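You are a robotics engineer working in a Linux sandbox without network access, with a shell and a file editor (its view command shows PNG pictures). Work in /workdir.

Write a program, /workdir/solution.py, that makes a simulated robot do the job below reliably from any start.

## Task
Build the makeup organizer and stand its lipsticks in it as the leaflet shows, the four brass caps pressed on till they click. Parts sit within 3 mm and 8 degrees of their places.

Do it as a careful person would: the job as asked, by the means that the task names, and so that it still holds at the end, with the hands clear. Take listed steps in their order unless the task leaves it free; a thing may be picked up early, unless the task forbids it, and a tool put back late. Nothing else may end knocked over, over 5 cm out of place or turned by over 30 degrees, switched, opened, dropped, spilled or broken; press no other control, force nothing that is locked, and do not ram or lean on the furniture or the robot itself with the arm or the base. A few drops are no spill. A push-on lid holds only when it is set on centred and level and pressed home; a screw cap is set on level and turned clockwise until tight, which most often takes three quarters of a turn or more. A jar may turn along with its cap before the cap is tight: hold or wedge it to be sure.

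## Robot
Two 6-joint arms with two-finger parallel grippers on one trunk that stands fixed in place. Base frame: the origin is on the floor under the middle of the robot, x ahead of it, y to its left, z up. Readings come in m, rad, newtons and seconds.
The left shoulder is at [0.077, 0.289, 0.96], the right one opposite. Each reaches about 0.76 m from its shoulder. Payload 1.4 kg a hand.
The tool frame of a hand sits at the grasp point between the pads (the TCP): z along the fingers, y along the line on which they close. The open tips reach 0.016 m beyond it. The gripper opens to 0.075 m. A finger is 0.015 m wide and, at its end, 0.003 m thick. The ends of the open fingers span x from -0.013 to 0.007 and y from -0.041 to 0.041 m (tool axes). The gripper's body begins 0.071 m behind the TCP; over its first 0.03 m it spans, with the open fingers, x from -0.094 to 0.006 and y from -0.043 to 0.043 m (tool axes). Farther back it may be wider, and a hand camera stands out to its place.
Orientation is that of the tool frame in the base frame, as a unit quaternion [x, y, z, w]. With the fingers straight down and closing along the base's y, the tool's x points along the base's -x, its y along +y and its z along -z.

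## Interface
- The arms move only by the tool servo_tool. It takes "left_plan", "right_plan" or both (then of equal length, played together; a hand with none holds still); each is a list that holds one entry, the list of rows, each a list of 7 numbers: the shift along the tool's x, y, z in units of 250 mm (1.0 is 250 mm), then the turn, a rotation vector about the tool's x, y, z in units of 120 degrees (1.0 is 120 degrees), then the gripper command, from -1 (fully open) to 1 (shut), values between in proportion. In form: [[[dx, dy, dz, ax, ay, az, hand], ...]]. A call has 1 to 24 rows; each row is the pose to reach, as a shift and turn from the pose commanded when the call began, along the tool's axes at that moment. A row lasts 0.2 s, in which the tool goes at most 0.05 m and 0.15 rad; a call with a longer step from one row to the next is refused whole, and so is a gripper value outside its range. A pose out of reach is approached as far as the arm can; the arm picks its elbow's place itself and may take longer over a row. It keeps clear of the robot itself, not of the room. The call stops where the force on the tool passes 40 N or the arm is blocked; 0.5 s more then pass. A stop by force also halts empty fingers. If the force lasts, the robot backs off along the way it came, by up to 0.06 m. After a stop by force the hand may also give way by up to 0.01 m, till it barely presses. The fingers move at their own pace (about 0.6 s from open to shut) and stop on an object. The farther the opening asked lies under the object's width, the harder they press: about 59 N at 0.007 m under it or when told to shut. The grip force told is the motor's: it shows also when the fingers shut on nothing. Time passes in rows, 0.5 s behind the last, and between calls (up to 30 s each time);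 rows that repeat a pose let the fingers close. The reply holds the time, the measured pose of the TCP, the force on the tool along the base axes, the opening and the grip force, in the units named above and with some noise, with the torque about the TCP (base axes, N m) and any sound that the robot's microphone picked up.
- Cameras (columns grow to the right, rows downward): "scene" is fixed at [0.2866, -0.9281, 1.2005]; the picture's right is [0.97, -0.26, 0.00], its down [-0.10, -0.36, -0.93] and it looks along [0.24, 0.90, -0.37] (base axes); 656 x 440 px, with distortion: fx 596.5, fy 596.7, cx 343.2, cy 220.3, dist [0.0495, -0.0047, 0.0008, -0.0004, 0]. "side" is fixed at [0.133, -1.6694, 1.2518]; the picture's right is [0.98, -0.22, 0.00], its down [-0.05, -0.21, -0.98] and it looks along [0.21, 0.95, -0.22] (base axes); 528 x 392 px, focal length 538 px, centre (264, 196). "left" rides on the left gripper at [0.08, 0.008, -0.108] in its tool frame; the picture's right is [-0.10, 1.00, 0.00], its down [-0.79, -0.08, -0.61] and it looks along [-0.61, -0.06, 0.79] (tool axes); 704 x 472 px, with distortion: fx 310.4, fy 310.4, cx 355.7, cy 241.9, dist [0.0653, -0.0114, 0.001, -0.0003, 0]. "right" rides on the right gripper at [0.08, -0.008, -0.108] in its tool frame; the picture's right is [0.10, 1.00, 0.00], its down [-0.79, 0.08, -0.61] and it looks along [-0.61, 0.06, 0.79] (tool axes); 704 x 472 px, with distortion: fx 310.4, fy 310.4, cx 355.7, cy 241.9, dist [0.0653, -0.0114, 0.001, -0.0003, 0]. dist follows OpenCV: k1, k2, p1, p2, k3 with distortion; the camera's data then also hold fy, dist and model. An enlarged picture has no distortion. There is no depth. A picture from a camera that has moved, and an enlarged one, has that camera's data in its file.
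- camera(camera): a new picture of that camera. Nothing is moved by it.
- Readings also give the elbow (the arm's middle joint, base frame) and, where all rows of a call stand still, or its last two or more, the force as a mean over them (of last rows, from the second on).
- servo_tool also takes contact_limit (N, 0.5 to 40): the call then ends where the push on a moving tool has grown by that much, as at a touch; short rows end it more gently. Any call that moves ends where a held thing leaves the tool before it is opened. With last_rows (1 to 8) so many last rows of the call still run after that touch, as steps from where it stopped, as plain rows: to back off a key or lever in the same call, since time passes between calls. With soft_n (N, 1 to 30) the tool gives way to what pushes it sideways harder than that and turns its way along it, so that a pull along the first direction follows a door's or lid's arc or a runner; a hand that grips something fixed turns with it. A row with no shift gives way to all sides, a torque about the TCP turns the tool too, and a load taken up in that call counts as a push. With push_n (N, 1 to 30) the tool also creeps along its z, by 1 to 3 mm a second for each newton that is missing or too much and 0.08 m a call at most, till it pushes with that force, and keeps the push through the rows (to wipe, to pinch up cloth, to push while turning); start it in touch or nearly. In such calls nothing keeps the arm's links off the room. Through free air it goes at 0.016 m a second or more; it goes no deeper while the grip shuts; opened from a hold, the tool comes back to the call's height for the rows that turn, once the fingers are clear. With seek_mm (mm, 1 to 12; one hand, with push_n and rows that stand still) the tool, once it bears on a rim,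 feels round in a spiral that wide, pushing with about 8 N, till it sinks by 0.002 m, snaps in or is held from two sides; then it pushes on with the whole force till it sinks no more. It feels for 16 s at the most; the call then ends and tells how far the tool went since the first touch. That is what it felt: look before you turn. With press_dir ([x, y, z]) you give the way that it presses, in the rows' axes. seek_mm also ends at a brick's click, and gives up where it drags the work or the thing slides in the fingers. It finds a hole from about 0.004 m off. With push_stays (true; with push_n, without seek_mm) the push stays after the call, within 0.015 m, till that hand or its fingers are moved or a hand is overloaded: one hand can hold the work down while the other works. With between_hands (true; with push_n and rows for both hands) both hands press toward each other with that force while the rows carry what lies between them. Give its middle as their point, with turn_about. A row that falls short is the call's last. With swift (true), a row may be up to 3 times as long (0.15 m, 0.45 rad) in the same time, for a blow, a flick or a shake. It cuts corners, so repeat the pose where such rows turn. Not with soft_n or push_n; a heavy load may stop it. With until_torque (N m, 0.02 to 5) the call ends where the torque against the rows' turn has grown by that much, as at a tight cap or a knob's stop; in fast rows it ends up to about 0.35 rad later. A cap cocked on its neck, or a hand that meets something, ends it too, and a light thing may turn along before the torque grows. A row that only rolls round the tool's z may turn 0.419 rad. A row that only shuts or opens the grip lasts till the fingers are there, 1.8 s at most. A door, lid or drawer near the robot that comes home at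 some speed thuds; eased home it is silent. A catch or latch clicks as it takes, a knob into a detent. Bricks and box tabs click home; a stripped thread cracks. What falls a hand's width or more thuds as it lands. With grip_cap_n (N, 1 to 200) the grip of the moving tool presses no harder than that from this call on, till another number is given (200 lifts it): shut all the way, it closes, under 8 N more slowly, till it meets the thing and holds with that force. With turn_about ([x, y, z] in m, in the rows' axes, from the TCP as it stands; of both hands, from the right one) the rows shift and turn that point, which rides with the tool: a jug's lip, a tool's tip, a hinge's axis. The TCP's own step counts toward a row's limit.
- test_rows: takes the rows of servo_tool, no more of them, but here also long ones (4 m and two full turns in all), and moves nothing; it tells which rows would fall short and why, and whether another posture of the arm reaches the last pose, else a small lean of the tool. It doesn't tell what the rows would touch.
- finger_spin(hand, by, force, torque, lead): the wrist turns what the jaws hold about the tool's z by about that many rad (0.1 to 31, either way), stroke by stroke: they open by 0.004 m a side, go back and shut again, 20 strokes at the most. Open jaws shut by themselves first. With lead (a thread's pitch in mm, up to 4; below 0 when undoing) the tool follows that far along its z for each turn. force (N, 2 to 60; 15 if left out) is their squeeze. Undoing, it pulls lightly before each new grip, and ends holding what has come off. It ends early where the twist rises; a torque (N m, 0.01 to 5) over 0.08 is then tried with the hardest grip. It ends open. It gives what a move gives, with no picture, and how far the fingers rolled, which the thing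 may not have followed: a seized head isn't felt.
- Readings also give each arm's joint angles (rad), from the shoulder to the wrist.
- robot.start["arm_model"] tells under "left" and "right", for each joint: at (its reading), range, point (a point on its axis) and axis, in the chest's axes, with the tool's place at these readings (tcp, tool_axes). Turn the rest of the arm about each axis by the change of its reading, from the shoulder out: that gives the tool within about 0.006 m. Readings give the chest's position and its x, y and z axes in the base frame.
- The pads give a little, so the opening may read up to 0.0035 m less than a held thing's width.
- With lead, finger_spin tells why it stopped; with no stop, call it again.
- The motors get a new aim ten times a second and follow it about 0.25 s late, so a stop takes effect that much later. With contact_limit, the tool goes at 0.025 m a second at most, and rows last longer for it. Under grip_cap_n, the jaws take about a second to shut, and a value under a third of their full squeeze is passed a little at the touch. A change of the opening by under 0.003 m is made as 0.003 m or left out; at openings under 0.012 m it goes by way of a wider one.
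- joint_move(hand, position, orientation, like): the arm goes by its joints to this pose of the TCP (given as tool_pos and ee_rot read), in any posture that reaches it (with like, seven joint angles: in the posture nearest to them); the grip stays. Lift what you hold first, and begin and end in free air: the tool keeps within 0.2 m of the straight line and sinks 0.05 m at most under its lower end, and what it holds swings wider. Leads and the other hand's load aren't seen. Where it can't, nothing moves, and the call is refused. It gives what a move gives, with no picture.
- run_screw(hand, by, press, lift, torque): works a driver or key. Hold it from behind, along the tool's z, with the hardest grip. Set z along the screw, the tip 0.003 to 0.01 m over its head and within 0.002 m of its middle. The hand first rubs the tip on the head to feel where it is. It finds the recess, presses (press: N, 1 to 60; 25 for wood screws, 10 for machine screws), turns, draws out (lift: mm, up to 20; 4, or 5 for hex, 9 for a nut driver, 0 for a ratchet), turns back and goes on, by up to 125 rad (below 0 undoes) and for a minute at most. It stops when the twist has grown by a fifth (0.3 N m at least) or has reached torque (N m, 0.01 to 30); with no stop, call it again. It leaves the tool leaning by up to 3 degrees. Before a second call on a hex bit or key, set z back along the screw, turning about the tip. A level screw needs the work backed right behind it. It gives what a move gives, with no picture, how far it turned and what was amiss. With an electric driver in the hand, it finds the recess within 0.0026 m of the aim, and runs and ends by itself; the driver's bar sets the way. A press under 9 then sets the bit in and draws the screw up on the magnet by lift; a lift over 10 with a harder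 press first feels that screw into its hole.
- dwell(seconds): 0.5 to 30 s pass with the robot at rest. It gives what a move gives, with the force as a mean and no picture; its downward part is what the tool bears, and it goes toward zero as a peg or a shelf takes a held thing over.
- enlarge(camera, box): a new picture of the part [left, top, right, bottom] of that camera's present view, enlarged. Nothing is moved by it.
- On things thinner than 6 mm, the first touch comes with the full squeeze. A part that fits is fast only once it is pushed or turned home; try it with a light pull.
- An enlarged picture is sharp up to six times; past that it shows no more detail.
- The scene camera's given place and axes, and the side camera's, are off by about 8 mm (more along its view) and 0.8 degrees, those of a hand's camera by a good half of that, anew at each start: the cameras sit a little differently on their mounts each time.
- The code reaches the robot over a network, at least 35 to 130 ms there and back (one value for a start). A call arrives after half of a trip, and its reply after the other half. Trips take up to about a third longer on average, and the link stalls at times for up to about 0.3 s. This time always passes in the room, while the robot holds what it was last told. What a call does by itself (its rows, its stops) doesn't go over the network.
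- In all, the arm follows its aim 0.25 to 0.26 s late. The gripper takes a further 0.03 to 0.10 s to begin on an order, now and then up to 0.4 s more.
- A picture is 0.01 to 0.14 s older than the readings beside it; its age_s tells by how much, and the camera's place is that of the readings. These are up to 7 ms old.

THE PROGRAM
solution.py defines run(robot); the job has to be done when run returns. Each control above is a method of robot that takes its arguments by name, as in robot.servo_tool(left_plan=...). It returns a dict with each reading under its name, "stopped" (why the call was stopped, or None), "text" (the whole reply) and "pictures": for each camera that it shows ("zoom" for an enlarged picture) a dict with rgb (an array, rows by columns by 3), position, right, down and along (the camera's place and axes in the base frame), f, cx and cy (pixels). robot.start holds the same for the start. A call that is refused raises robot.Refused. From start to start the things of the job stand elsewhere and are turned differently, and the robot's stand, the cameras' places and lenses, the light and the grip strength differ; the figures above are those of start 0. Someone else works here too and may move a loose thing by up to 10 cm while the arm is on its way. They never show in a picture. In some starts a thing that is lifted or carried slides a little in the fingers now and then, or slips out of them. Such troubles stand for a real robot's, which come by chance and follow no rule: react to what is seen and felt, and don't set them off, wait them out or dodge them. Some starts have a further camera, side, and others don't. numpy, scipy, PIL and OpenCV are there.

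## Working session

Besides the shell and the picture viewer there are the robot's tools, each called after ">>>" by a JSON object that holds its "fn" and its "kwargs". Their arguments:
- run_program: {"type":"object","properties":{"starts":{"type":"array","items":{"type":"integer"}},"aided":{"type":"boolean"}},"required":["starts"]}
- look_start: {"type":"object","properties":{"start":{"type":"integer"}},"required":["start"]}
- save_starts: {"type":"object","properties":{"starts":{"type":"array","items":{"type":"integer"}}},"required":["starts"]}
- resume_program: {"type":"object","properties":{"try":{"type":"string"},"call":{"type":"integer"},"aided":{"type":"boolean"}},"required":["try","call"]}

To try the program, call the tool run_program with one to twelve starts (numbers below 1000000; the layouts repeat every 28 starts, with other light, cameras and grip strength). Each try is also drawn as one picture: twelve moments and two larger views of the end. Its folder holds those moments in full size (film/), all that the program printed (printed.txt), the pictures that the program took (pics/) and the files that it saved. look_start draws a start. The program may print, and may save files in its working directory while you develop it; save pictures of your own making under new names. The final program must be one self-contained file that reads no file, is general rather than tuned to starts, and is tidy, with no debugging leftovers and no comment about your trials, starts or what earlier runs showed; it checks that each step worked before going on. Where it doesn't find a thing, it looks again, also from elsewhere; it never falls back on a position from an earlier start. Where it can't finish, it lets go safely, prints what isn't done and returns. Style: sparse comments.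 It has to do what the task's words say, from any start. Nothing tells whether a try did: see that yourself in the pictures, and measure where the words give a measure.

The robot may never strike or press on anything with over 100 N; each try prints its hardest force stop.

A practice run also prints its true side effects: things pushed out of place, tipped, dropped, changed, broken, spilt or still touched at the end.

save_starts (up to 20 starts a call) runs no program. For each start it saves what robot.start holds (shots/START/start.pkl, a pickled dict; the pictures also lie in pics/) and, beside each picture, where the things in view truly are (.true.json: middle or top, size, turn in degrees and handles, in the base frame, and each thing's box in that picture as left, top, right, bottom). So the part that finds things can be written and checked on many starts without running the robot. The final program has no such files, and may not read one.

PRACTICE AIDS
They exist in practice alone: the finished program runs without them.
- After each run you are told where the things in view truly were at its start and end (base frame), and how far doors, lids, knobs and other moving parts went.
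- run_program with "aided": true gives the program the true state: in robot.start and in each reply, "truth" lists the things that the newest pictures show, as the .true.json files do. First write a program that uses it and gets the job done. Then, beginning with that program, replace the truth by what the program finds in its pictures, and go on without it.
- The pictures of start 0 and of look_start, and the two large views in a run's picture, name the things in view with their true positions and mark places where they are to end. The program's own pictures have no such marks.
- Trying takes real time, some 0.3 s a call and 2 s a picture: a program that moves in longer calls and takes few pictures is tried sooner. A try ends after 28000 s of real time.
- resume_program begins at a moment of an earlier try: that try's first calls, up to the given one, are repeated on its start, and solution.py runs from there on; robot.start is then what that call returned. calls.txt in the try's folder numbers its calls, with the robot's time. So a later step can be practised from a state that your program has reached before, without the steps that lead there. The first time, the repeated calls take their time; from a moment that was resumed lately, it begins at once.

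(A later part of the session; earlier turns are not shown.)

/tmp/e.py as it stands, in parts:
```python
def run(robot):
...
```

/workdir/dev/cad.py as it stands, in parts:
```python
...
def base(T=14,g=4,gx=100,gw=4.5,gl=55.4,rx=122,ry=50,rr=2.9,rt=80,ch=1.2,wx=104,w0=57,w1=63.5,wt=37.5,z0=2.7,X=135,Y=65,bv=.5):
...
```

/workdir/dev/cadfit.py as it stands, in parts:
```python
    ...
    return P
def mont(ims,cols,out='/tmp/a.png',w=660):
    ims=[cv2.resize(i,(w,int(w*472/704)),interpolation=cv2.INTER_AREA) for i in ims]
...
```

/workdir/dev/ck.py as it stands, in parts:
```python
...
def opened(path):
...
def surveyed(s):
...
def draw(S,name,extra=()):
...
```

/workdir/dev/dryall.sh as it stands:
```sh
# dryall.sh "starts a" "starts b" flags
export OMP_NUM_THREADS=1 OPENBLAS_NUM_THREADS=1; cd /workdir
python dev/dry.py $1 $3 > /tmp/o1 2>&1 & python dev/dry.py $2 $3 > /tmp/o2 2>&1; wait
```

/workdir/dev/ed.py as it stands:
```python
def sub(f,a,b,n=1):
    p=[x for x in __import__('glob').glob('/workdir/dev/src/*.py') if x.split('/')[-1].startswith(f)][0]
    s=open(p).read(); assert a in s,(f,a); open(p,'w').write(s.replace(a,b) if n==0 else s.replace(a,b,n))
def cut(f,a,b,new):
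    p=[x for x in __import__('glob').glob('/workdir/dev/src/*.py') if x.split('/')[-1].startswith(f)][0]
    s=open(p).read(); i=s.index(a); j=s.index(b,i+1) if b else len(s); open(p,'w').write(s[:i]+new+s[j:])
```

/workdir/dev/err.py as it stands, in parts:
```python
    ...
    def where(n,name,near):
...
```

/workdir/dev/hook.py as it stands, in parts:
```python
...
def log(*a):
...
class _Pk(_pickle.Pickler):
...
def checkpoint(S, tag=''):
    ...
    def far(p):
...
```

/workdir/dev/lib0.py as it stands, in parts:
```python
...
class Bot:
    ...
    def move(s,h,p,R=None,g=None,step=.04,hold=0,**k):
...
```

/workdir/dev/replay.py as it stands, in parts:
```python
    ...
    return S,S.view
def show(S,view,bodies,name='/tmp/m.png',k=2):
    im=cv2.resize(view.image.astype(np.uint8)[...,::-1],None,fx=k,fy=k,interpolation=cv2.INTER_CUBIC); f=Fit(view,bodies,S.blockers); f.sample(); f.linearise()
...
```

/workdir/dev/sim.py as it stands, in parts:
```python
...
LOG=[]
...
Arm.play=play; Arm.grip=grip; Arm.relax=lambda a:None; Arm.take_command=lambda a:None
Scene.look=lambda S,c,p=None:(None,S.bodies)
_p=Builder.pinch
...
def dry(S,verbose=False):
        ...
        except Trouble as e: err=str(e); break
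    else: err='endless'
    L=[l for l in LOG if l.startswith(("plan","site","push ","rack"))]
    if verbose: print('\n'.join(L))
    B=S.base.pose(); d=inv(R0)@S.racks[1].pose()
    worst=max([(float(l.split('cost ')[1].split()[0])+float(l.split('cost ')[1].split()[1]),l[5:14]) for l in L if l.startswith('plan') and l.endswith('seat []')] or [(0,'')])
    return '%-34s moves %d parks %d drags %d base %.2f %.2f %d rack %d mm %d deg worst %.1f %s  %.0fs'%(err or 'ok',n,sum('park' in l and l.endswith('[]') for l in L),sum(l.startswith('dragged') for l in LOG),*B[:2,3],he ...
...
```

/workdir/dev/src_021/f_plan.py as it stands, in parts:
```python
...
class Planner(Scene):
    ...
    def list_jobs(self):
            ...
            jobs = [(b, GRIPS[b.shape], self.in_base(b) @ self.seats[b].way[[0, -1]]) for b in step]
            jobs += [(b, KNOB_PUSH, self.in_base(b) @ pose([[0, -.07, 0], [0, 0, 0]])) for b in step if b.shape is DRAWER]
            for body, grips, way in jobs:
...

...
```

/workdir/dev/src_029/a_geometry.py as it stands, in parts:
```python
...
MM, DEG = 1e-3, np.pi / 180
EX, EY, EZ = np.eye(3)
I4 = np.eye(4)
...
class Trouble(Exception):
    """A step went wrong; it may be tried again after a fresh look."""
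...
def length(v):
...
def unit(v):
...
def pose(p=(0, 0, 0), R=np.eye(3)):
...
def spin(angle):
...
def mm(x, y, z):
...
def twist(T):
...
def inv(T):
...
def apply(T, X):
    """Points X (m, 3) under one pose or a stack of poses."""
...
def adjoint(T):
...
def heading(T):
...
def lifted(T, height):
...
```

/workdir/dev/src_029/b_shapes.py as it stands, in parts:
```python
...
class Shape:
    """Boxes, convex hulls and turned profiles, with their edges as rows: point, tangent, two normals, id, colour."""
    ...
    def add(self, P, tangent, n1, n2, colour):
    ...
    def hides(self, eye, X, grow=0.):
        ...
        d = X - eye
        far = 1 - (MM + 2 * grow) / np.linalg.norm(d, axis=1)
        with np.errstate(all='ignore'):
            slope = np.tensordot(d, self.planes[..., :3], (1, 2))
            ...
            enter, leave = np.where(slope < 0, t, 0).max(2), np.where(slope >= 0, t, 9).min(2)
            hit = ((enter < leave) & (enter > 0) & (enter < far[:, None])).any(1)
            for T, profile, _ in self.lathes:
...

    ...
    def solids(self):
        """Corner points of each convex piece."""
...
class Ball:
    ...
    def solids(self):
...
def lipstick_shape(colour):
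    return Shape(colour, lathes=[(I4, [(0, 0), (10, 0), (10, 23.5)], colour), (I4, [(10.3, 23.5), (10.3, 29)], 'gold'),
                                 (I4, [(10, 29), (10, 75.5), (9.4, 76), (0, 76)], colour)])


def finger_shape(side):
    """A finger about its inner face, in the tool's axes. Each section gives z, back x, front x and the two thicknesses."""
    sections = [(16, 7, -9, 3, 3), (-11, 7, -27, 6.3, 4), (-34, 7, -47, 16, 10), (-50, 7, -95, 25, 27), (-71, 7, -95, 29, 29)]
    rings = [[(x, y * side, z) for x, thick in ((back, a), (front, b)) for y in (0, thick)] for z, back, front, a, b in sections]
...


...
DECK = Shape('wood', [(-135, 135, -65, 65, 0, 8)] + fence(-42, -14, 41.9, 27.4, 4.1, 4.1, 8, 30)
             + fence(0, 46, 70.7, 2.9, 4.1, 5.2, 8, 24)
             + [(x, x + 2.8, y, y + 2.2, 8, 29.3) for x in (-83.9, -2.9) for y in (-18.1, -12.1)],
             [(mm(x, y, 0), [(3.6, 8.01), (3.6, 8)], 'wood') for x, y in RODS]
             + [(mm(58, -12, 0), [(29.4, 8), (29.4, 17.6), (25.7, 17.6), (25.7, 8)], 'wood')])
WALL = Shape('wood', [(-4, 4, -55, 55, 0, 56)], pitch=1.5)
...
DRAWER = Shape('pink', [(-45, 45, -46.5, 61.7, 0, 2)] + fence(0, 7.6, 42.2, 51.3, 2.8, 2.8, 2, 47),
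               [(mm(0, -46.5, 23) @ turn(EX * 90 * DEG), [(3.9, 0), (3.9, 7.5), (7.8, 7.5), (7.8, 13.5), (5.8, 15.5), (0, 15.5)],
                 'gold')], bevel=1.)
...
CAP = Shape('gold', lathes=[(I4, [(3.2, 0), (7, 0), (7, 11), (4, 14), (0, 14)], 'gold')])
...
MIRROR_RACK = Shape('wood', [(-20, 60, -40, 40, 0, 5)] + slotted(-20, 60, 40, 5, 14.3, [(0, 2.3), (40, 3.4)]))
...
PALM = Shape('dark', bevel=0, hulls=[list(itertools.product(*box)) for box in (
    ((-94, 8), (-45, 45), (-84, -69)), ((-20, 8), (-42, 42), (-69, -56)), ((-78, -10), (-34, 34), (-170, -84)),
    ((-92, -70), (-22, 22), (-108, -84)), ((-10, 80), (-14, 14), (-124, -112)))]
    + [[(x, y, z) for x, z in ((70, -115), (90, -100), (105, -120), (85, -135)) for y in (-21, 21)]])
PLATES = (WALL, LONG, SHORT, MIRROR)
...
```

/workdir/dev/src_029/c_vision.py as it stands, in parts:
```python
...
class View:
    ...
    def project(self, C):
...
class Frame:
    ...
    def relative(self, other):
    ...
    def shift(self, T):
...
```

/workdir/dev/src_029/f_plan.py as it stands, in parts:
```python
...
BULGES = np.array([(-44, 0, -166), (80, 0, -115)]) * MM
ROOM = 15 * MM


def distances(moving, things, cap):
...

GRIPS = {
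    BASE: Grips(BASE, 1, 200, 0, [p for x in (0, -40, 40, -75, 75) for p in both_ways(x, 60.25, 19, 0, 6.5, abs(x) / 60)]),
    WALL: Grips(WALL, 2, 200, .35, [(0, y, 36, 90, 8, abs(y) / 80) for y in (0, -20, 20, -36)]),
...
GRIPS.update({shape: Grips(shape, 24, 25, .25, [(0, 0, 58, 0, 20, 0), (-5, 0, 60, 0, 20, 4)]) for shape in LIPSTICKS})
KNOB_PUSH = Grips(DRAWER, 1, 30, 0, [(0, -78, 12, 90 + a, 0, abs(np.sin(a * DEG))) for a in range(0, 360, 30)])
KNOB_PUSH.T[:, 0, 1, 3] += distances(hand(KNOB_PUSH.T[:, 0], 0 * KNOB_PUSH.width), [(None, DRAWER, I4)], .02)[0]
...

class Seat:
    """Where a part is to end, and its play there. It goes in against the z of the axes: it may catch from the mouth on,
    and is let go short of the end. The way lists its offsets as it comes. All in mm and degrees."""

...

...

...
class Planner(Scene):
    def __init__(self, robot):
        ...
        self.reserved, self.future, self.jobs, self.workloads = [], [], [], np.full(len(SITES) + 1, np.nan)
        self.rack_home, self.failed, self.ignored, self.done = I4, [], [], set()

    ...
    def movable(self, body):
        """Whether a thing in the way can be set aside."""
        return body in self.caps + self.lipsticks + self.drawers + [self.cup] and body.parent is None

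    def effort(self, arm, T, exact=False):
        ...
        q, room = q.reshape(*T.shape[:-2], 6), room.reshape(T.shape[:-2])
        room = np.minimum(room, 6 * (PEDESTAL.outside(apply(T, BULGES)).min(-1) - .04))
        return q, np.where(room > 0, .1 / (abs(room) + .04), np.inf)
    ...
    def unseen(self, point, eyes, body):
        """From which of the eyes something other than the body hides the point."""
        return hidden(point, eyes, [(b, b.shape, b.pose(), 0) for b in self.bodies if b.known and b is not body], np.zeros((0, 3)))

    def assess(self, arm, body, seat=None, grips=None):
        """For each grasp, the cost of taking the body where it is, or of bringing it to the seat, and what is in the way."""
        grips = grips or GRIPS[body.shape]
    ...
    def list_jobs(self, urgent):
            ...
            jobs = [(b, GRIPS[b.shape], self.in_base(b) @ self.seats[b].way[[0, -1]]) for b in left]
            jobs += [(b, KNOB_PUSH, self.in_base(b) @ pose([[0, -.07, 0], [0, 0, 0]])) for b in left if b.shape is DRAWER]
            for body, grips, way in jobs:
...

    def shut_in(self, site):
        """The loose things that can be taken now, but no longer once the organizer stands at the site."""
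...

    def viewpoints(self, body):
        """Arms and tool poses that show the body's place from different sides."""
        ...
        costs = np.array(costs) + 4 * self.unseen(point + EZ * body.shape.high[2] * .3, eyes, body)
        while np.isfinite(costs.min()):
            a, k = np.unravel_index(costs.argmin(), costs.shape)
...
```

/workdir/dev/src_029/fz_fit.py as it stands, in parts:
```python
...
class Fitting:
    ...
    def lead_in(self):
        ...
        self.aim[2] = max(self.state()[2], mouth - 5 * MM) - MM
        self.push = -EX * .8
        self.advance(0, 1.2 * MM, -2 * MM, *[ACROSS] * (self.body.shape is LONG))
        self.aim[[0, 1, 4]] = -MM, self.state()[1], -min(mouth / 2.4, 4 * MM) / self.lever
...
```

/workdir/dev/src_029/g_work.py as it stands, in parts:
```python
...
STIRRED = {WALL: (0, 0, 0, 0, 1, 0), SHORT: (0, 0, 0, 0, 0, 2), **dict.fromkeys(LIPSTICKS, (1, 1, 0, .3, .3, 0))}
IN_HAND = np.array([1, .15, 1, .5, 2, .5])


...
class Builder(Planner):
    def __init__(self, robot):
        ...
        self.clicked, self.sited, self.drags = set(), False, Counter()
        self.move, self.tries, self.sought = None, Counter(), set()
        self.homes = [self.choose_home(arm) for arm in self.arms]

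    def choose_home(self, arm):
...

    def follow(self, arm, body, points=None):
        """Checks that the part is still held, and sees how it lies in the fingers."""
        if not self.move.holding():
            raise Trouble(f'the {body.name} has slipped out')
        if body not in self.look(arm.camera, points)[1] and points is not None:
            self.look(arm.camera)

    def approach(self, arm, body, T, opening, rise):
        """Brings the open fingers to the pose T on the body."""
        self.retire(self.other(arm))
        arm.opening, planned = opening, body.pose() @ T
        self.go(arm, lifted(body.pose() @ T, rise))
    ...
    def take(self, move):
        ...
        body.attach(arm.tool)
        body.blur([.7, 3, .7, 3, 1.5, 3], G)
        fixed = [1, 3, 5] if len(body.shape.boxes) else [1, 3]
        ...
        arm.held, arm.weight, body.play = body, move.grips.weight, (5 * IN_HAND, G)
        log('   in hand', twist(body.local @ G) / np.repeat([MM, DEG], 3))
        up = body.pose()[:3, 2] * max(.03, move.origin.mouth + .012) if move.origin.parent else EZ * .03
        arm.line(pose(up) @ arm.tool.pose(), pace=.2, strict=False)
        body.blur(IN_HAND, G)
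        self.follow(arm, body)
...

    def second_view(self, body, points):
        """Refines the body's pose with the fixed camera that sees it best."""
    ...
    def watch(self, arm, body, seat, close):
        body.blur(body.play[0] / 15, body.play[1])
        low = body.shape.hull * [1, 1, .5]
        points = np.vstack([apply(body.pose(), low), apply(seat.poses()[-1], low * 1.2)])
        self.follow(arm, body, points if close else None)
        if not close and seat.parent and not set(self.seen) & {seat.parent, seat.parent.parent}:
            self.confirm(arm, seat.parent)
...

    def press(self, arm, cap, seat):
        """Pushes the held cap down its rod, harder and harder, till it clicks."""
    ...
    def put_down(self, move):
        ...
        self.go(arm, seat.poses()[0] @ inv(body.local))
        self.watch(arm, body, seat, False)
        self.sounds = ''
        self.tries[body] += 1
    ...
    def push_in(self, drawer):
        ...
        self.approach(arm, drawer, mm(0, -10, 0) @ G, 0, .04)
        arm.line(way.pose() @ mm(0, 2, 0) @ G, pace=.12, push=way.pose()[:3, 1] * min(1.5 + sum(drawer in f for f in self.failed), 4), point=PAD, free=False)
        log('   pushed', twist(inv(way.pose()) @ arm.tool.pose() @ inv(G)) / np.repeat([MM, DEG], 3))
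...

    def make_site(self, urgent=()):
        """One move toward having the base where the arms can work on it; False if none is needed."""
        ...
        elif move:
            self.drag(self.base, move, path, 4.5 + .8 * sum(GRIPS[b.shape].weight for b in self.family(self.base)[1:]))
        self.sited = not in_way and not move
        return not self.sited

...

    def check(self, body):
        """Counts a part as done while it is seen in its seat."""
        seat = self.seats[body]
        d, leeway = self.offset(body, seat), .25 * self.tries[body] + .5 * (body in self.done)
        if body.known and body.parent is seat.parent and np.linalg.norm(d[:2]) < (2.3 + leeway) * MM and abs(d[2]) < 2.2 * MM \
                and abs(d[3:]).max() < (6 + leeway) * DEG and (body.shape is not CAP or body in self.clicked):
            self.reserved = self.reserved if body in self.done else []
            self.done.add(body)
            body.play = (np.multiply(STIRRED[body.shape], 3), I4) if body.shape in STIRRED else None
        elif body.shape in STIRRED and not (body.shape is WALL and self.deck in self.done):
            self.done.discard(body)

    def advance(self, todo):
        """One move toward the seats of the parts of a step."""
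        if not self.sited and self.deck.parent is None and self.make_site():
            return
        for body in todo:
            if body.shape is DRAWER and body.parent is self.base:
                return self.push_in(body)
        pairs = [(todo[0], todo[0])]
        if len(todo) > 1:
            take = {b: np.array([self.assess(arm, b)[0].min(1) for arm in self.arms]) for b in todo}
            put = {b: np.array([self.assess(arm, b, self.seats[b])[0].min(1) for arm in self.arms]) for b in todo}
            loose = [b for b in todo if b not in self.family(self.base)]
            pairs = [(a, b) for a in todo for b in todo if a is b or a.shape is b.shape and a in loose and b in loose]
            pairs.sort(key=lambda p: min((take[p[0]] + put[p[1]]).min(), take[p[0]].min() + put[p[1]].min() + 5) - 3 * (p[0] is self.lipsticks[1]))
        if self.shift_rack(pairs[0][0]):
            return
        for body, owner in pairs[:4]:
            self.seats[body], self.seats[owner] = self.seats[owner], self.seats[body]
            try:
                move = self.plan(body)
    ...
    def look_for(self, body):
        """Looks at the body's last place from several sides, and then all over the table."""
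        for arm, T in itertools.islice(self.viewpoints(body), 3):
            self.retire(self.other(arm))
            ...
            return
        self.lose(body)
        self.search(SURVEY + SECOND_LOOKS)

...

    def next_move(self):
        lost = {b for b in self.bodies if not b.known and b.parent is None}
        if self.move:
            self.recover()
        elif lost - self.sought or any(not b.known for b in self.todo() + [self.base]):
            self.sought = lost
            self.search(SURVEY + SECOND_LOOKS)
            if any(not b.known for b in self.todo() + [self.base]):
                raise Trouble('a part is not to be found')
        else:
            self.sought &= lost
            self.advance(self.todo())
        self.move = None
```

```bash
cd /workdir; cat > /tmp/p1.py <<'EOF'
import sys; sys.path.insert(0,'dev')
from ed import *
sub('b_', """        far = 1 - (MM + 2 * grow) / np.linalg.norm(d, axis=1)
""", """        near, far = 20 * MM * (self is PALM) / length(d), 1 - (MM + 2 * grow) / length(d)
""")
sub('b_', "(enter > 0) & (enter < far[:, None])", "(enter > near[:, None]) & (enter < far[:, None])")
cut('b_', "    return Shape(colour, lathes=[(I4, [(0, 0), (10, 0)", "\n\ndef finger_shape", """    return Shape(colour, lathes=[(I4, [(0, 0), (8, 0), (10, 2), (10, 23)], colour), (I4, [(10.3, 23), (10.3, 29)], 'gold'),
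                                 (I4, [(10, 29), (10, 75), (9, 76), (0, 76)], colour)])
""")
sub('f_', "min(-1) - .04))", "min(-1) - .055))")
sub('fz', "self.push = -EX * .8\n", "self.push = -EX * .8 - EZ * .3\n")

# planner
cut('f_', "KNOB_PUSH = Grips(", "\n\nclass Seat", """KNOB_PUSH = pushes(DRAWER, -78, 12)
RACK_PUSH = pushes(Shape('wood', [(-40, 40, 0, 80, 0, 14.3)]), -18, 4.5)
""")
sub('f_', "GRIPS = {\n", '''def pushes(shape, y, z):
    """Tool poses in which the shut fingers, coming from the front, touch the shape."""
    grips = Grips(shape, 1, 30, 0, [(0, y, z, 90 + a, 0, abs(np.sin(a * DEG))) for a in range(0, 360, 30)])
    grips.T[:, 0, 1, 3] += distances(hand(grips.T[:, 0], 0 * grips.width), [(None, shape, I4)], .02)[0]
    grips.release = grips.width
    return grips


GRIPS = {
''')
sub('f_', """        return body in self.caps + self.lipsticks + self.drawers + [self.cup] and body.parent is None
""", """        if body in self.lipsticks + [self.cup]:
            return body.parent is None or not self.done.issuperset(self.shorts)
        return body in self.caps + self.drawers and body.parent is None
""")
cut('f_', "        return hidden(point, eyes, [(b, b.shape", "\n    def assess", """        things = [(b, b.shape, b.pose(), 0) for b in self.bodies if b.known and b is not body]
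        things += [(None, *solid, 0) for arm in self.arms if arm.held for solid in hand(arm.tool.pose(), arm.gap)]
        return hidden(point, eyes, things, np.reshape([arm.balls(arm.q) for arm in self.arms if arm.held], (-1, 3)))
""")
sub('f_', "for b in left if b.shape is DRAWER]", "for b in step if b.shape is DRAWER]")
cut('f_', "    def viewpoints(", "        while np.isfinite(costs.min()):", '''    def viewpoints(self, body, point, sides=(np.zeros(3),)):
        """Free arms and tool poses that show a point of the body from different sides, the given ones first."""
        T = tool_pose(point, *np.reshape(np.meshgrid(np.arange(0, 360, 20), (-15, 8, 22, 36, 50, 62)), (2, -1)))
        T = np.concatenate([T @ mm(0, 0, -back) for back in (125, 175)])
        eyes, costs = (T @ self.arms[0].mount)[:, :3, 3], []
        for arm, other in zip(self.arms, self.arms[::-1]):
            (q, effort), things = self.effort(arm, T, True), self.obstacles(arm if other.held else None)
            clear = distances(arm.solids(q, OPEN), things, .06) > [[.05 if t[0] is other else .02] for t in things]
            costs.append(np.where(clear.all(0) & (not arm.held), effort, np.inf))
        costs = np.array(costs) + 4 * self.unseen(point, eyes, body) - 8 * (sides @ unit(eyes - point).T).max(0)
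''')
sub('f_', "    def shut_in(self, site):", '''    def astray(self, T):
        """Shift and turn of the mirror's rack at T from where it first stood, as shares of what is allowed."""
        change = inv(self.rack_home @ RACK_MIDDLE) @ T @ RACK_MIDDLE
        return np.array([length(change[:2, 3]) / .05, abs(heading(change)) / (30 * DEG)])

    def plan_nudge(self):
        """A push that takes the mirror's empty rack toward where it first stood: arm, tool poses and likely outcome."""
        now, things, options = self.racks[1].pose(), self.obstacles(None, [self.racks[1]]), []
        for side, lever, stroke in itertools.product(range(4), (-29, 0, 29), (15, 28, 42)):
            face, share = now @ RACK_MIDDLE @ spin(side * 90 * DEG), stroke / (lever ** 2 + RACK_GYRATION ** 2)
            after = face @ mm(0, share * RACK_GYRATION ** 2, 0) @ spin(share * lever) @ inv(face) @ now
            gain = length(self.astray(now)) - length(self.astray(after))
            if gain < .08 or distances([(MIRROR_RACK, after[None])], things[:-1], ROOM).min() < 6 * MM:
                continue
            way = face @ pose(np.array([(lever, -52, 40), (lever, -52, 0), (lever, -40 + stroke, 0)]) * MM)
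            tools = way[:, None] @ RACK_PUSH.T[:, 0]
            for arm in self.arms:
                q, effort = self.effort(arm, tools, True)
                cost = effort.max(0) + RACK_PUSH.cost / 2
                for row in np.argsort(cost)[:min(np.isfinite(cost).sum(), 12)]:
                    D = distances(arm.solids(q[:, row], np.zeros(3)), things, ROOM).min(1)
                    if D[:-1].min() > 12 * MM and D[-1] > 3 * MM:
                        options.append((gain - cost[row] / 12, arm, tools[:, row], after))
                        break
        if not options:
            raise Trouble('no way to push the rack back')
        return max(options, key=lambda option: option[0])[1:]

    def shut_in(self, site):''')
sub('f_', "ROOM = 15 * MM\n", "ROOM = 15 * MM\nRACK_MIDDLE, RACK_GYRATION = mm(20, 0, 0), 45\n")

# work
sub('g_', "IN_HAND = np.array([1, .15, 1, .5, 2, .5])\n", """IN_HAND, PLATE_IN_HAND = np.array([[1, .15, 1, .5, 2, .5], [.7, .1, .7, .15, 1.2, .15]])
DRAWER_PLAY = (.5, 8, .1, .1, .1, .6)
FRONT, ABOVE = np.array([[0, -.6, .8], [0, -.2, .98]])
""")
sub('g_', "self.move, self.tries, self.sought = None, Counter(), set()\n", """self.move, self.tries, self.sought = None, Counter(), set()
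        self.inspected, self.given_up = False, set()
""")
cut('g_', "    def follow(self", "    def approach(", '''    def follow(self, arm, body, points=None):
        """Checks that the part is still held, and sees how it lies in the fingers. Gives the view, if it shows that."""
        if not self.move.holding():
            raise Trouble(f'the {body.name} has slipped out')
        view, seen = self.look(arm.camera, points)
        if body in seen:
            return view
        if points is not None:
            return self.follow(arm, body)

''')
cut('g_', "        body.blur([.7, 3, .7, 3, 1.5, 3], G)", "        log('   in hand'", """        slip = PLATE_IN_HAND if body.shape in PLATES else IN_HAND
        body.blur([.7, 3, .7, 3, slip[4] * .8, 3], G)
        fixed = [1, 3, 5] if len(body.shape.boxes) else [1, 3]
        H = adjoint(inv(G)) @ body.relative(arm.tool)[1]
        self.belief.observe(H[fixed], -twist(body.local @ G)[fixed], ((slip + .4) * np.repeat([MM, DEG], 3))[fixed])
        arm.held, arm.weight, body.play = body, move.grips.weight, (6 * slip, G)
""")
sub('g_', "body.blur(IN_HAND, G)", "body.blur(slip, G)")
cut('g_', "    def second_view(", "    def press(", '''    def cross_check(self, camera, body, points, first):
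        """Refines the body's pose with a picture from another side; True if that agrees with the first view."""
        saved = self.belief.save()
        view, seen = self.look(camera, points)
        if body in seen or self.refit(view, body, .36) and (not first or Fit(first, [body], self.blockers).run(.42)):
            log('   cross', camera.name, body in seen)
            return True
        self.belief.restore(saved)
        return False

    def second_view(self, body, points, first=None):
        """Cross-checks with the fixed cameras to which the points show."""
        def shown(camera):
            others, balls = self.blockers()
            inside = (abs(camera.plain.project(apply(inv(camera.pose()), points)) / camera.plain.c - 1) < .9).all(1)
            return (inside > hidden(camera.pose()[:3, 3], points, [o for o in others if o[0] is not body], balls)).mean()

        cameras = sorted(self.fixed, key=lambda c: -shown(c) - .2 * (c is self.fixed[0]))
        return any(self.cross_check(camera, body, points, first) for camera in cameras if shown(camera) > .2)

    def helper_view(self, arm, body, points, first):
        """Cross-checks with the other hand's camera, from the side of the fingers."""
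        helper, sides = self.other(arm), unit(np.outer([1, -1], arm.tool.pose()[:3, 1]) + .8 * EZ)
        for _, T in itertools.islice(self.viewpoints(body, body.pose()[:3, 3] + EZ * 3 * MM, sides), 2):
            if self.visit(helper, T) and self.cross_check(helper.camera, body, points, first):
                break
        self.retire(helper)

    def visit(self, arm, T):
        """Takes the open hand to a viewpoint, if there is a route."""
        self.retire(self.other(arm))
        arm.opening = OPEN
        try:
            self.go(arm, T)
        except Trouble as trouble:
            log('   ', trouble)
            return False
        return True

    def keep_in_sight(self, arm, body):
        """Makes sure that the base or the deck has not gone from its place."""
        for camera in (arm.camera, *self.fixed):
            if {body, body.parent} & set(self.seen):
                return
            view, seen = self.look(camera)
            if not {body, body.parent} & set(seen) and self.gone(view, body) and not self.refit(view, self.base, .36):
                raise Trouble(f'the {body.name} is not where it was')

    def line_up(self, fitting):
        """Brings the held part before its seat by sight."""
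        arm, body, seat = fitting.arm, fitting.body, fitting.seat
        for k in range(3):
            arm.line(fitting.tool(fitting.aim), pace=.2, strict=False)
            if seat.parent:
                body.blur(body.play[0] / (3 if fitting.attempt and not k else 15), body.play[1])
                low = body.shape.hull * [1, 1, .5]
                points = np.vstack([apply(body.pose(), low), apply(seat.poses()[-1], low * 1.2)])
                first = self.follow(arm, body, points)
                log('   watch', self.offset(body, seat) / np.repeat([MM, DEG], 3), 'sd', body.spread(seat.parent))
                sure = self.second_view(body, points, first)
                if not k and (fitting.attempt or not sure and body.shape in PLATES):
                    log('   fixed', self.offset(body, seat) / np.repeat([MM, DEG], 3), 'sd', body.spread(seat.parent))
                    self.helper_view(arm, body, points, first)
                log('   scene', self.offset(body, seat) / np.repeat([MM, DEG], 3), 'sd', body.spread(seat.parent))
            if length((fitting.state() - fitting.aim)[:2]) < (2.5 + 2 * k) * MM:
                break
        arm.settle(fitting.tool(fitting.aim), fitting.foot, .8 * MM, 3)

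    def insert(self, arm, body, seat):
        for attempt in range(4):
            fitting = Fitting(arm, body, seat, attempt)
            self.line_up(fitting)
            if fitting.run():
                return
            self.base.blur(ON_TABLE * 1.5)
        raise Trouble(f'the {body.name} did not go in')

''')
sub('g_', "        self.watch(arm, body, seat, False)\n", """        body.blur(body.play[0] / 15, body.play[1])
        self.follow(arm, body)
        if seat.parent:
            self.keep_in_sight(arm, seat.parent)
""")
cut('g_', "        arm.line(way.pose() @ mm(0, 2, 0) @ G", "    def make_site(", '''        for depth in (-4, min(6 + 2 * self.tries[drawer, 'push'], 14)):
            arm.line(way.pose() @ mm(0, depth, 0) @ G, pace=.1, push=way.pose()[:3, 1] * .4, point=PAD, free=False, strict=False)
            log('   pushed', twist(inv(way.pose()) @ arm.tool.pose() @ inv(G)) / np.repeat([MM, DEG], 3))
        self.tries[drawer, 'push'] += 1
        left = np.clip(-(inv(way.pose()) @ arm.tool.pose() @ inv(G))[1, 3], 0, out * MM)
        drawer.put(self.base, way.T @ pose(-EY * left), np.multiply(DRAWER_PLAY, [1, .4, 1, 1, 1, 1]))
        drawer.play = DRAWER_PLAY, I4
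        self.base.blur(ON_TABLE * 2)
        arm.line(way.pose() @ pose(-EY * (left + .015)) @ G, way.pose() @ pose([0, -left - .02, .045]) @ G, pace=.25, strict=False)
        self.inspect([drawer], KNOB[0], FRONT)
        if drawer not in self.done:
            raise Trouble('the drawer is not shut')

    def inspect(self, parts, spot, side):
        """Looks at a spot on each of the seated parts from about that side of the organizer, and judges them anew."""
        point, unseen = np.mean([apply(b.pose(), spot) for b in parts], 0), set(parts)
        for arm, T in itertools.islice(self.viewpoints(parts[0], point, [self.base.pose()[:3, :3] @ side]), 3):
            if self.visit(arm, T):
                view, seen = self.look(arm.camera)
                unseen -= set(seen)
                for part in [b for b in unseen if b.shape is not DRAWER and self.gone(view, b)]:
                    self.look_for(part)
                    unseen.remove(part)
                if not unseen & {*self.drawers, *self.lipsticks, *self.shorts}:
                    break
        for part in parts:
            if part not in unseen:
                self.check(part)
            log('   inspected', part.name, part not in unseen, part in self.done, self.offset(part, self.seats[part]) / np.repeat([MM, DEG], 3), part.spread(part.parent))

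    def inspect_drawers(self):
        drawers = [b for b in self.drawers if b in self.done - self.given_up]
        for drawer in drawers:
            drawer.blur(np.multiply(DRAWER_PLAY, [1, .5, 1, 1, 1, 1]))
        if drawers:
            self.inspect(drawers, KNOB[0], FRONT)

''')
sub('g_', """for b in self.family(self.base)[1:]))
""", """for b in self.family(self.base)[1:]))
            self.inspect_drawers()
""")
cut('g_', "    def check(self, body):", "    def advance(self, todo):", '''    def check(self, body):
        """Counts a part as done while it is seen in its seat."""
        seat = self.seats[body]
        d, leeway = self.offset(body, seat), np.clip(.25 * (self.tries[body] - 1) + .5 * (body in self.done), 0, .5)
        aside = length(d[:2]) + abs(d[5]) * LEAD_IN.get(body.shape, [0])[0] / 2
        if body.known and body.parent is seat.parent and aside < (2.3 + leeway) * MM and abs(d[2]) < (1.9 + leeway) * MM \\
                and abs(d[3:]).max() < (6 + 2 * leeway) * DEG and (body.shape is not CAP or body in self.clicked):
            self.reserved = self.reserved if body in self.done else []
            self.done.add(body)
            body.play = (np.multiply(STIRRED[body.shape], 3), I4) if body.shape in STIRRED else body.play if body.shape is DRAWER else None
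        elif body.shape in (*STIRRED, DRAWER) and body not in self.given_up and not (body.shape is WALL and self.deck in self.done):
            self.done.discard(body)

    def nudge_rack(self):
        """Pushes the mirror's empty rack a step back toward where it first stood."""
        rack = self.racks[1]
        self.tries[rack] += 1
        arm, tools, after = self.plan_nudge()
        tools, after = inv(rack.pose()) @ tools, inv(rack.pose()) @ after
        self.approach(arm, rack, tools[1], 0, .04)
        arm.line(rack.pose() @ tools[2], pace=.12, free=False, strict=False)
        back = rack.pose() @ tools[2:0:-1]
        log('nudge', arm.name, twist(after)[[0, 1, 5]] / [MM, MM, DEG])
        before = rack.pose()
        rack.shift(after)
        rack.blur(ON_TABLE * 6)
        arm.line(*between(*back, [.4]), lifted(between(*back, [.5])[0], .05), pace=.2, strict=False)
        self.look_for(rack)
        log('nudged', twist(inv(before) @ rack.pose())[[0, 1, 5]] / [MM, MM, DEG], self.astray(rack.pose()))

''')
cut('g_', "        for arm, T in itertools.islice(self.viewpoints(body), 3):", "        self.lose(body)\n        self.search", '''        gone = not body.known
        for arm, T in itertools.islice(self.viewpoints(body, apply(body.pose(), body.shape.centre * [1, 1, 1.6])), 3):
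            if self.visit(arm, T):
                view, seen = self.look(arm.camera)
                gone = not body.known or self.gone(view, body)
                if body in seen or gone and body.parent is None and self.find(view, body):
                    return
        if body.parent and not gone:
            return
''')
cut('g_', "    def next_move(self):", None, '''    def next_move(self):
        """False once nothing is left to do."""
        lost, todo, rack = {b for b in self.bodies if not b.known and b.parent is None}, self.todo(), self.racks[1]
        if self.move:
            self.recover()
        elif lost - self.sought or any(not b.known for b in todo + [self.base]):
            self.sought = lost
            self.search(SURVEY + SECOND_LOOKS)
            if any(not b.known for b in self.todo() + [self.base]):
                raise Trouble('a part is not to be found')
        elif todo:
            self.sought, self.inspected = self.sought & lost, False
            self.advance(todo)
        elif rack.known and self.astray(rack.pose()).max() > .8 and self.tries[rack] < 8:
            self.nudge_rack()
        elif not self.inspected:
            self.inspect_drawers()
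            self.inspect([*self.lipsticks, *self.shorts, self.long, self.cup, self.mirror], EZ * .04, ABOVE)
            self.inspected = True
        else:
            return False
        self.move = None
        return True

    def work(self):
        """Makes move after move, as long as they lead somewhere."""
        stalled = most = 0
        while stalled < 60:
            try:
                if not self.next_move():
                    return
                checkpoint(self)
                stalled += 1
            except (Trouble, self.robot.Refused) as trouble:
                print('Trouble:', trouble)
                log('TROUBLE', trouble)
                stalled += 4
            if len(self.done) > most:
                stalled, most = 0, len(self.done)
            if stalled > 28 and not self.move:
                # A part that stands in its seat, but not well enough, is left so.
                seated = {b for b in self.todo() if b.parent is self.seats[b].parent and b.shape not in (WALL, DECK)}
                if not seated:
                    return
                log('GIVE UP', [b.name for b in seated])
                self.given_up |= seated
                self.done |= seated
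                stalled, self.reserved = 0, []

    def finish(self):
        """Sets down whatever is still held, clears the hands and tells what isn't done."""
        for arm in self.arms:
            try:
                if arm.held:
                    self.move.returns = 9
                    self.recover()
                self.retire(arm)
            except (Trouble, self.robot.Refused) as trouble:
                print('Trouble:', trouble)
        left = [b.name for b in self.seats if b not in self.done - self.given_up]
        print('Not done: ' + ', '.join(left) if left else 'The organizer is built.')
        if self.rack_home is not None and self.astray(self.racks[1].pose()).max() > 1:
            print("Not done: the mirror's rack is not back in its place.")
''')
sub('f_', "self.rack_home, self.failed, self.ignored, self.done = I4,", "self.rack_home, self.failed, self.ignored, self.done = None,")
EOF
python /tmp/p1.py; cat dev/build.sh; cat dev/dry.py; cat dev/ck.py | head -60
```

```text
cd /workdir; cat dev/src/*.py dev/hook.py ${1:-/tmp/e.py} > solution.py; python -c "
import time; t=time.time(); exec(open('/workdir/solution.py').read()); print('built',time.time()-t)"
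# dry run on the survey checkpoints: dry.py s... [-v]
exec(open('/workdir/dev/ck.py').read())
for s in [int(a) for a in sys.argv[1:] if a[0]!='-']:
    S=surveyed(s); S.drags=Counter(); S.jobs=[]; S.workloads[:]=np.nan
    for a,b in itertools.combinations(S.caps,2):
        if np.linalg.norm(a.pose()[:3,3]-b.pose()[:3,3])<.011: b.known=False
    if '-d' in sys.argv: draw(S,f'/tmp/d{s}a.png')
    r=dry(S,'-v' in sys.argv); print(s,r,flush=True)
    if '-d' in sys.argv: draw(S,f'/tmp/d{s}b.png')
    if '-v' not in sys.argv: print(*['    '+l[:150]+'\n' for l in LOG if l.startswith('rack')][-4:],end='',flush=True)
    if r[:2]!='ok': S.robot=None; _Pk(open(f'/tmp/fail{s}.pkl','wb')).dump(S)
    if r[:2]!='ok' and '-w' in sys.argv: print('\n'.join([l for l in LOG if l.startswith('site')][-2:])); why(S)
# offline access to checkpoints
exec(open('/workdir/dev/sim.py').read().split("if __name__")[0])
import glob,os
exec(open('/workdir/dev/hook.py').read().split('_look = Scene.look')[0].replace('def log(','def _unused(').replace('globals()','ns'))
class Recorder: pass
def opened(path):
    S=restore(path,None)
    class R: start=pickle.load(open('/workdir/shots/0/start.pkl','rb')); Refused=KeyError
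    F=Builder(R); S.robot=R
    for k,v in F.__dict__.items(): S.__dict__.setdefault(k,v)
    for a,b in zip(S.arms+S.bodies,F.arms+F.bodies):
        for k,v in b.__dict__.items(): a.__dict__.setdefault(k,v)
    return S,F
def surveyed(s):
    run=[r for r in glob.glob(f'/workdir/runs/02[123]_start{s}')][0]
    S,F=opened(min(glob.glob(run+'/ck*.pkl'),key=lambda p:int(p.split('ck')[-1][:-4])))
    m=dict(zip(F.bodies,S.bodies)); S.seats={m[b]:x for b,x in F.seats.items()}
    for x in S.seats.values(): x.parent=m[x.parent]
    return S
def draw(S,name,extra=()):
    im=np.full((900,560,3),255,np.uint8); px=lambda P:np.c_[(P[:,0]-.1)*640,(.7-P[:,1])*640].astype(np.int32)
    m=S.table_mask(); [cv2.circle(im,tuple(map(int,u)),2,(235,225,215),-1) for u in px(GRID[m])]
    for b in S.bodies:
        if b.known:
            H=cv2.convexHull(px(apply(b.pose(),b.shape.hull))); cv2.polylines(im,[H],True,(0,0,200) if b.shape is CAP else (0,0,0),1)
            if b.parent is None: cv2.putText(im,b.name[:6],tuple(map(int,H[:,0].mean(0))),0,.4,(200,0,0))
    for P in extra: cv2.polylines(im,[cv2.convexHull(px(P))],True,(0,160,0),1)
    cv2.imwrite(name,im)
```

```bash
cd /workdir; cat > /tmp/p2.py <<'EOF'
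import sys; sys.path.insert(0,'dev')
from ed import *
sub('f_', """        if not options:
            raise Trouble('no way to push the rack back')
        return max(options, key=lambda option: option[0])[1:]
""", """        return max(options, key=lambda option: option[0])[1:] if options else None
""")
sub('g_', """        self.tries[rack] += 1
        arm, tools, after = self.plan_nudge()
        tools, after = inv(rack.pose()) @ tools, inv(rack.pose()) @ after
""", """        nudge = self.plan_nudge()
        self.tries[rack] += 1 if nudge else NUDGES
        if not nudge:
            return
        arm, tools, after = nudge[0], *(inv(rack.pose()) @ T for T in nudge[1:])
""")
sub('g_', "self.tries[rack] < 8:", "self.tries[rack] < NUDGES:")
sub('g_', "DRAWER_PLAY = ", "NUDGES = 6\nDRAWER_PLAY = ")
sub('g_', """        if self.move:
            self.recover()
        elif lost""", """        if self.rack_home is None:
            self.survey()
        elif self.move:
            self.recover()
        elif lost""")
sub('g_', """            except (Trouble, self.robot.Refused) as trouble:
                print('Trouble:', trouble)
                log('TROUBLE', trouble)
""", """            except Exception as trouble:
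                print('Trouble:', trouble)
                log('TROUBLE', trouble, '' if isinstance(trouble, Trouble) else __import__('traceback').format_exc())
""")
sub('g_', """            except (Trouble, self.robot.Refused) as trouble:
                print('Trouble:', trouble)
        left""", """            except Exception as trouble:
                print('Trouble:', trouble)
        left""")
s=open('dev/sim.py').read()
s=s.replace("""    else: err='endless'
""","""    else: err='endless'
    a0=S.astray(S.racks[1].pose())
    while not err and S.astray(S.racks[1].pose()).max()>.8 and S.tries[S.racks[1]]<NUDGES: S.nudge_rack()
    LOG.append('rack home %s -> %s in %d'%(a0,S.astray(S.racks[1].pose()),S.tries[S.racks[1]]))
""")
open('dev/sim.py','w').write(s)
EOF
python /tmp/p2.py; cat dev/fake.py | head -20; time sh dev/dryall.sh "0 1 2 3 4 5 6 7 8 9 10 11 12 13" "14 15 16 17 18 19 20 21 22 23 24 25 26 27"; cat /tmp/o1 /tmp/o2 | grep -v 'rack for' | cut -c1-200
```

```text
# builds a scene from the true start positions, for offline planning
import sys,pickle; sys.path.insert(0,'/workdir/dev')
from core import *
from truth import things
ns=load_src(); ns['log']=lambda *a:None; globals().update({k:v for k,v in ns.items() if not k.startswith('__')})
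def scene(s):
    class R: start=pickle.load(open(f'/workdir/shots/{s}/start.pkl','rb'))
    S=Builder(R); T=things(s); g=lambda n:[t for t in T if n in t['name']]
    def put(b,t,off=(0,0,0)):
        b.put(None,pose([*t['centre'][:2],TABLE])@spin(t['yaw']*DEG)@mm(*off),0); b.known=True; b.credit=2
    put(S.base,g('base')[0]); put(S.deck,g('deck')[0]); put(S.cup,g('cup')[0])
    for b,t in zip(S.drawers,g('drawer')): put(b,t)
    for b in S.lipsticks:
        for t in g(b.name.split()[0]+' lip'): put(b,t)
    for b,t in zip(S.caps,g('cap')): put(b,t)
    w=np.mean([t['centre'][:2] for t in g('wall')],0); sh=np.mean([t['centre'][:2] for t in g('short')],0); d=sh-w
    S.racks[0].put(None,pose([*w,TABLE])@spin(np.arctan2(d[1],d[0]))@mm(-45,0,0),0)
    m=np.array(g('mirror')[0]['centre'][:2]); l=np.array(g('long')[0]['centre'][:2]); d=m-l
    S.racks[1].put(None,pose([*l,TABLE])@spin(np.arctan2(d[1],d[0])),0)
    for r in S.racks:
Traceback (most recent call last):
  File "/workdir/dev/dry.py", line 8, in <module>
    r=dry(S,'-v' in sys.argv); print(s,r,flush=True)
  File "<string>", line 29, in dry
  File "/workdir/dev/src/g_work.py", line 442, in nudge_rack
    self.look_for(rack)
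    ~~~~~~~~~~~~~^^^^^^
  File "/workdir/dev/src/g_work.py", line 478, in look_for
    gone = not body.known or self.gone(view, body)
                             ~~~~~~~~~^^^^^^^^^^^^
  File "/workdir/dev/src/e_scene.py", line 208, in gone
    X = X[~hidden(view.camera.pose()[:3, 3], X, [o for o in others if o[0] not in self.family(body)], balls)]
                  ^^^^^^^^^^^
AttributeError: 'NoneType' object has no attribute 'camera'
14 ok                                 moves 23 parks 2 drags 1 base 0.46 -0.00 -79 rack 0 mm -15 deg worst 3.7 long divi  55s
    rack home [0.01 0.53] -> [0.01 0.53] in 0
Traceback (most recent call last):
  File "/workdir/dev/dry.py", line 8, in <module>
    r=dry(S,'-v' in sys.argv); print(s,r,flush=True)
  File "<string>", line 29, in dry
  File "/workdir/dev/src/g_work.py", line 442, in nudge_rack
    self.look_for(rack)
    ~~~~~~~~~~~~~^^^^^^
  File "/workdir/dev/src/g_work.py", line 478, in look_for
    gone = not body.known or self.gone(view, body)
                             ~~~~~~~~~^^^^^^^^^^^^
  File "/workdir/dev/src/e_scene.py", line 208, in gone
    X = X[~hidden(view.camera.pose()[:3, 3], X, [o for o in others if o[0] not in self.family(body)], balls)]
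                  ^^^^^^^^^^^
AttributeError: 'NoneType' object has no attribute 'camera'
real	1m57.039s
user	2m55.691s
sys	0m4.049s
```

```bash
cd /workdir; sed -i 's/^Scene.look=lambda S,c,p=None:(None,S.bodies)/Scene.look=lambda S,c,p=None:(setattr(S,"seen",S.bodies),S.bodies); Scene.gone=lambda *a:False/' dev/sim.py; time sh dev/dryall.sh "0 1 2 3 4 5 6 7 8 9 10 11 12 13" "14 15 16 17 18 19 20 21 22 23 24 25 26 27"; cat /tmp/o1 /tmp/o2 | grep -v 'rack for' | cut -c1-200
```

```text
Still running in the background as job /tmp/bash_jobs.1000/802669a8640b (pid 12510).
```

```bash
cat /tmp/bash_jobs.1000/802669a8640b/stdout
```

```text
0 ok                                 moves 26 parks 5 drags 1 base 0.46 -0.04 -90 rack 17 mm -15 deg worst 4.3 long divi  69s
    rack home [0.28 1.33] -> [0.34 0.52] in 1
1 ok                                 moves 23 parks 2 drags 1 base 0.46 0.06 -90 rack 25 mm -15 deg worst 4.4 long divi  55s
    rack home [0.11 1.07] -> [0.51 0.53] in 1
2 no way to move the cap             moves 8 parks 0 drags 1 base 0.48 0.06 -179 rack 0 mm 0 deg worst 3.6 wall left  24s
     rack home [0. 0.] -> [0. 0.] in 0
3 ok                                 moves 24 parks 3 drags 1 base 0.48 0.06 170 rack 35 mm -15 deg worst 4.9 long divi  61s
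     rack home [0.28 1.33] -> [0.72 0.52] in 1
4 ok                                 moves 22 parks 1 drags 1 base 0.48 -0.00 -89 rack 20 mm -7 deg worst 5.1 long divi  44s
    rack home [0.51 1.87] -> [0.41 0.24] in 2
5 ok                                 moves 29 parks 7 drags 3 base 0.48 0.02 179 rack 32 mm -55 deg worst 4.9 long divi  65s
    rack home [0.65 1.87] -> [0.65 1.87] in 6
6 ok                                 moves 26 parks 5 drags 1 base 0.46 -0.04 -90 rack 48 mm -22 deg worst 5.6 long divi  60s
    rack home [0.29 1.87] -> [0.97 0.77] in 8
7 no way to move the long divider    moves 16 parks 2 drags 2 base 0.46 0.12 -160 rack 43 mm -64 deg worst 3.8 cap right  53s
     rack home [0.87 2.13] -> [0.87 2.13] in 0
8 no way to move the long divider    moves 17 parks 3 drags 2 base 0.44 -0.08 179 rack 61 mm -56 deg worst 2.3 cap right  58s
     rack home [1.23 1.87] -> [1.23 1.87] in 0
9 ok                                 moves 26 parks 4 drags 2 base 0.48 -0.02 170 rack 26 mm -11 deg worst 4.2 deck left  64s
     rack home [0.66 1.73] -> [0.54 0.38] in 2
10 ok                                 moves 25 parks 4 drags 1 base 0.46 -0.02 -89 rack 16 mm -23 deg worst 4.3 long divi  65s
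    rack home [0.33 1.6 ] -> [0.32 0.79] in 1
11 ok                                 moves 22 parks 3 drags 1 base 0.50 0.24 -70 rack 0 mm 0 deg worst 5.3 cap right  25s
    rack home [0. 0.] -> [0. 0.] in 0
12 no room for the drawer             moves 8 parks 4 drags 1 base 0.54 0.14 -129 rack 0 mm 0 deg worst 2.1 wall left  22s
    rack home [0. 0.] -> [0. 0.] in 0
13 ok                                 moves 25 parks 4 drags 1 base 0.44 0.02 160 rack 24 mm -7 deg worst 3.7 long divi  69s
    rack home [0.12 1.07] -> [0.49 0.26] in 1
14 ok                                 moves 23 parks 2 drags 1 base 0.46 -0.00 -79 rack 0 mm -15 deg worst 3.7 long divi  56s
    rack home [0.01 0.53] -> [0.01 0.53] in 0
15 ok                                 moves 26 parks 5 drags 1 base 0.46 -0.04 -99 rack 16 mm -23 deg worst 3.6 long divi  69s
    rack home [0.33 1.6 ] -> [0.32 0.79] in 1
16 ok                                 moves 24 parks 4 drags 1 base 0.46 -0.02 -90 rack 0 mm -15 deg worst 3.8 long divi  48s
    rack home [0.01 0.53] -> [0.01 0.53] in 0
17 ok                                 moves 25 parks 4 drags 1 base 0.46 -0.06 -99 rack 15 mm -15 deg worst 3.9 long divi  69s
    rack home [0.38 1.33] -> [0.31 0.52] in 1
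18 ok                                 moves 23 parks 2 drags 1 base 0.46 0.02 -179 rack 19 mm -7 deg worst 2.8 long divi  45s
    rack home [0.22 1.07] -> [0.39 0.26] in 1
19 ok                                 moves 25 parks 4 drags 1 base 0.46 0.04 -80 rack 54 mm -23 deg worst 5.9 long divi  38s
    rack home [0.22 2.4 ] -> [1.08 0.78] in 8
20 ok                                 moves 26 parks 5 drags 1 base 0.46 -0.04 -99 rack 33 mm -39 deg worst 6.8 long divi  73s
    rack home [0.39 1.87] -> [0.67 1.33] in 7
21 ok                                 moves 24 parks 3 drags 1 base 0.44 0.00 0 rack 39 mm 23 deg worst 4.7 long divi  48s
    rack home [0.33 1.6 ] -> [0.79 0.79] in 1
22 no way to move the deck            moves 8 parks 4 drags 1 base 0.46 0.04 -90 rack 0 mm 0 deg worst 1.7 wall righ  67s
    rack home [0. 0.] -> [0. 0.] in 0
23 ok                                 moves 25 parks 4 drags 1 base 0.46 0.06 -80 rack 61 mm -47 deg worst 6.3 long divi  49s
    rack home [0.65 2.4 ] -> [1.23 1.59] in 7
24 ok                                 moves 24 parks 3 drags 1 base 0.46 -0.02 -100 rack 14 mm -39 deg worst 4.7 long divi  81s
    rack home [0.28 1.33] -> [0.28 1.33] in 6
25 ok                                 moves 31 parks 8 drags 3 base 0.46 -0.04 -179 rack 18 mm -39 deg worst 5.3 long divi  91s
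    rack home [0.37 1.33] -> [0.37 1.33] in 6
26 ok                                 moves 24 parks 3 drags 1 base 0.46 0.04 -80 rack 2 mm -23 deg worst 4.0 long divi  48s
    rack home [0.06 0.8 ] -> [0.06 0.8 ] in 0
27 ok                                 moves 25 parks 4 drags 1 base 0.46 -0.08 -99 rack 0 mm 0 deg worst 2.6 long divi  78s
    rack home [0. 0.] -> [0. 0.] in 0
```

```bash
cd /workdir; cat > /tmp/v.py <<'EOF'
exec(open('/workdir/dev/ck.py').read())
ims=[]
for s in (2,12,22,7,8):
    S=surveyed(s); draw(S,'/tmp/a.png'); a=cv2.imread('/tmp/a.png')
    S,F=opened(f'/tmp/fail{s}.pkl'); draw(S,'/tmp/b.png'); b=cv2.imread('/tmp/b.png')
    cv2.putText(a,str(s),(10,100),0,1,(0,0,0),2)
    for im in (a,b):
        for y in (.3,-.3):
            for r in (.6,.7): cv2.circle(im,(int(-.04*640),int((.7-y)*640)),int(r*640),(200,200,200),1)
    ims.append(np.vstack([a[60:840,100:490],b[60:840,100:490]]))
cv2.imwrite('/tmp/m.png',np.hstack(ims))
EOF
python /tmp/v.py
```

```text
(no output)
```

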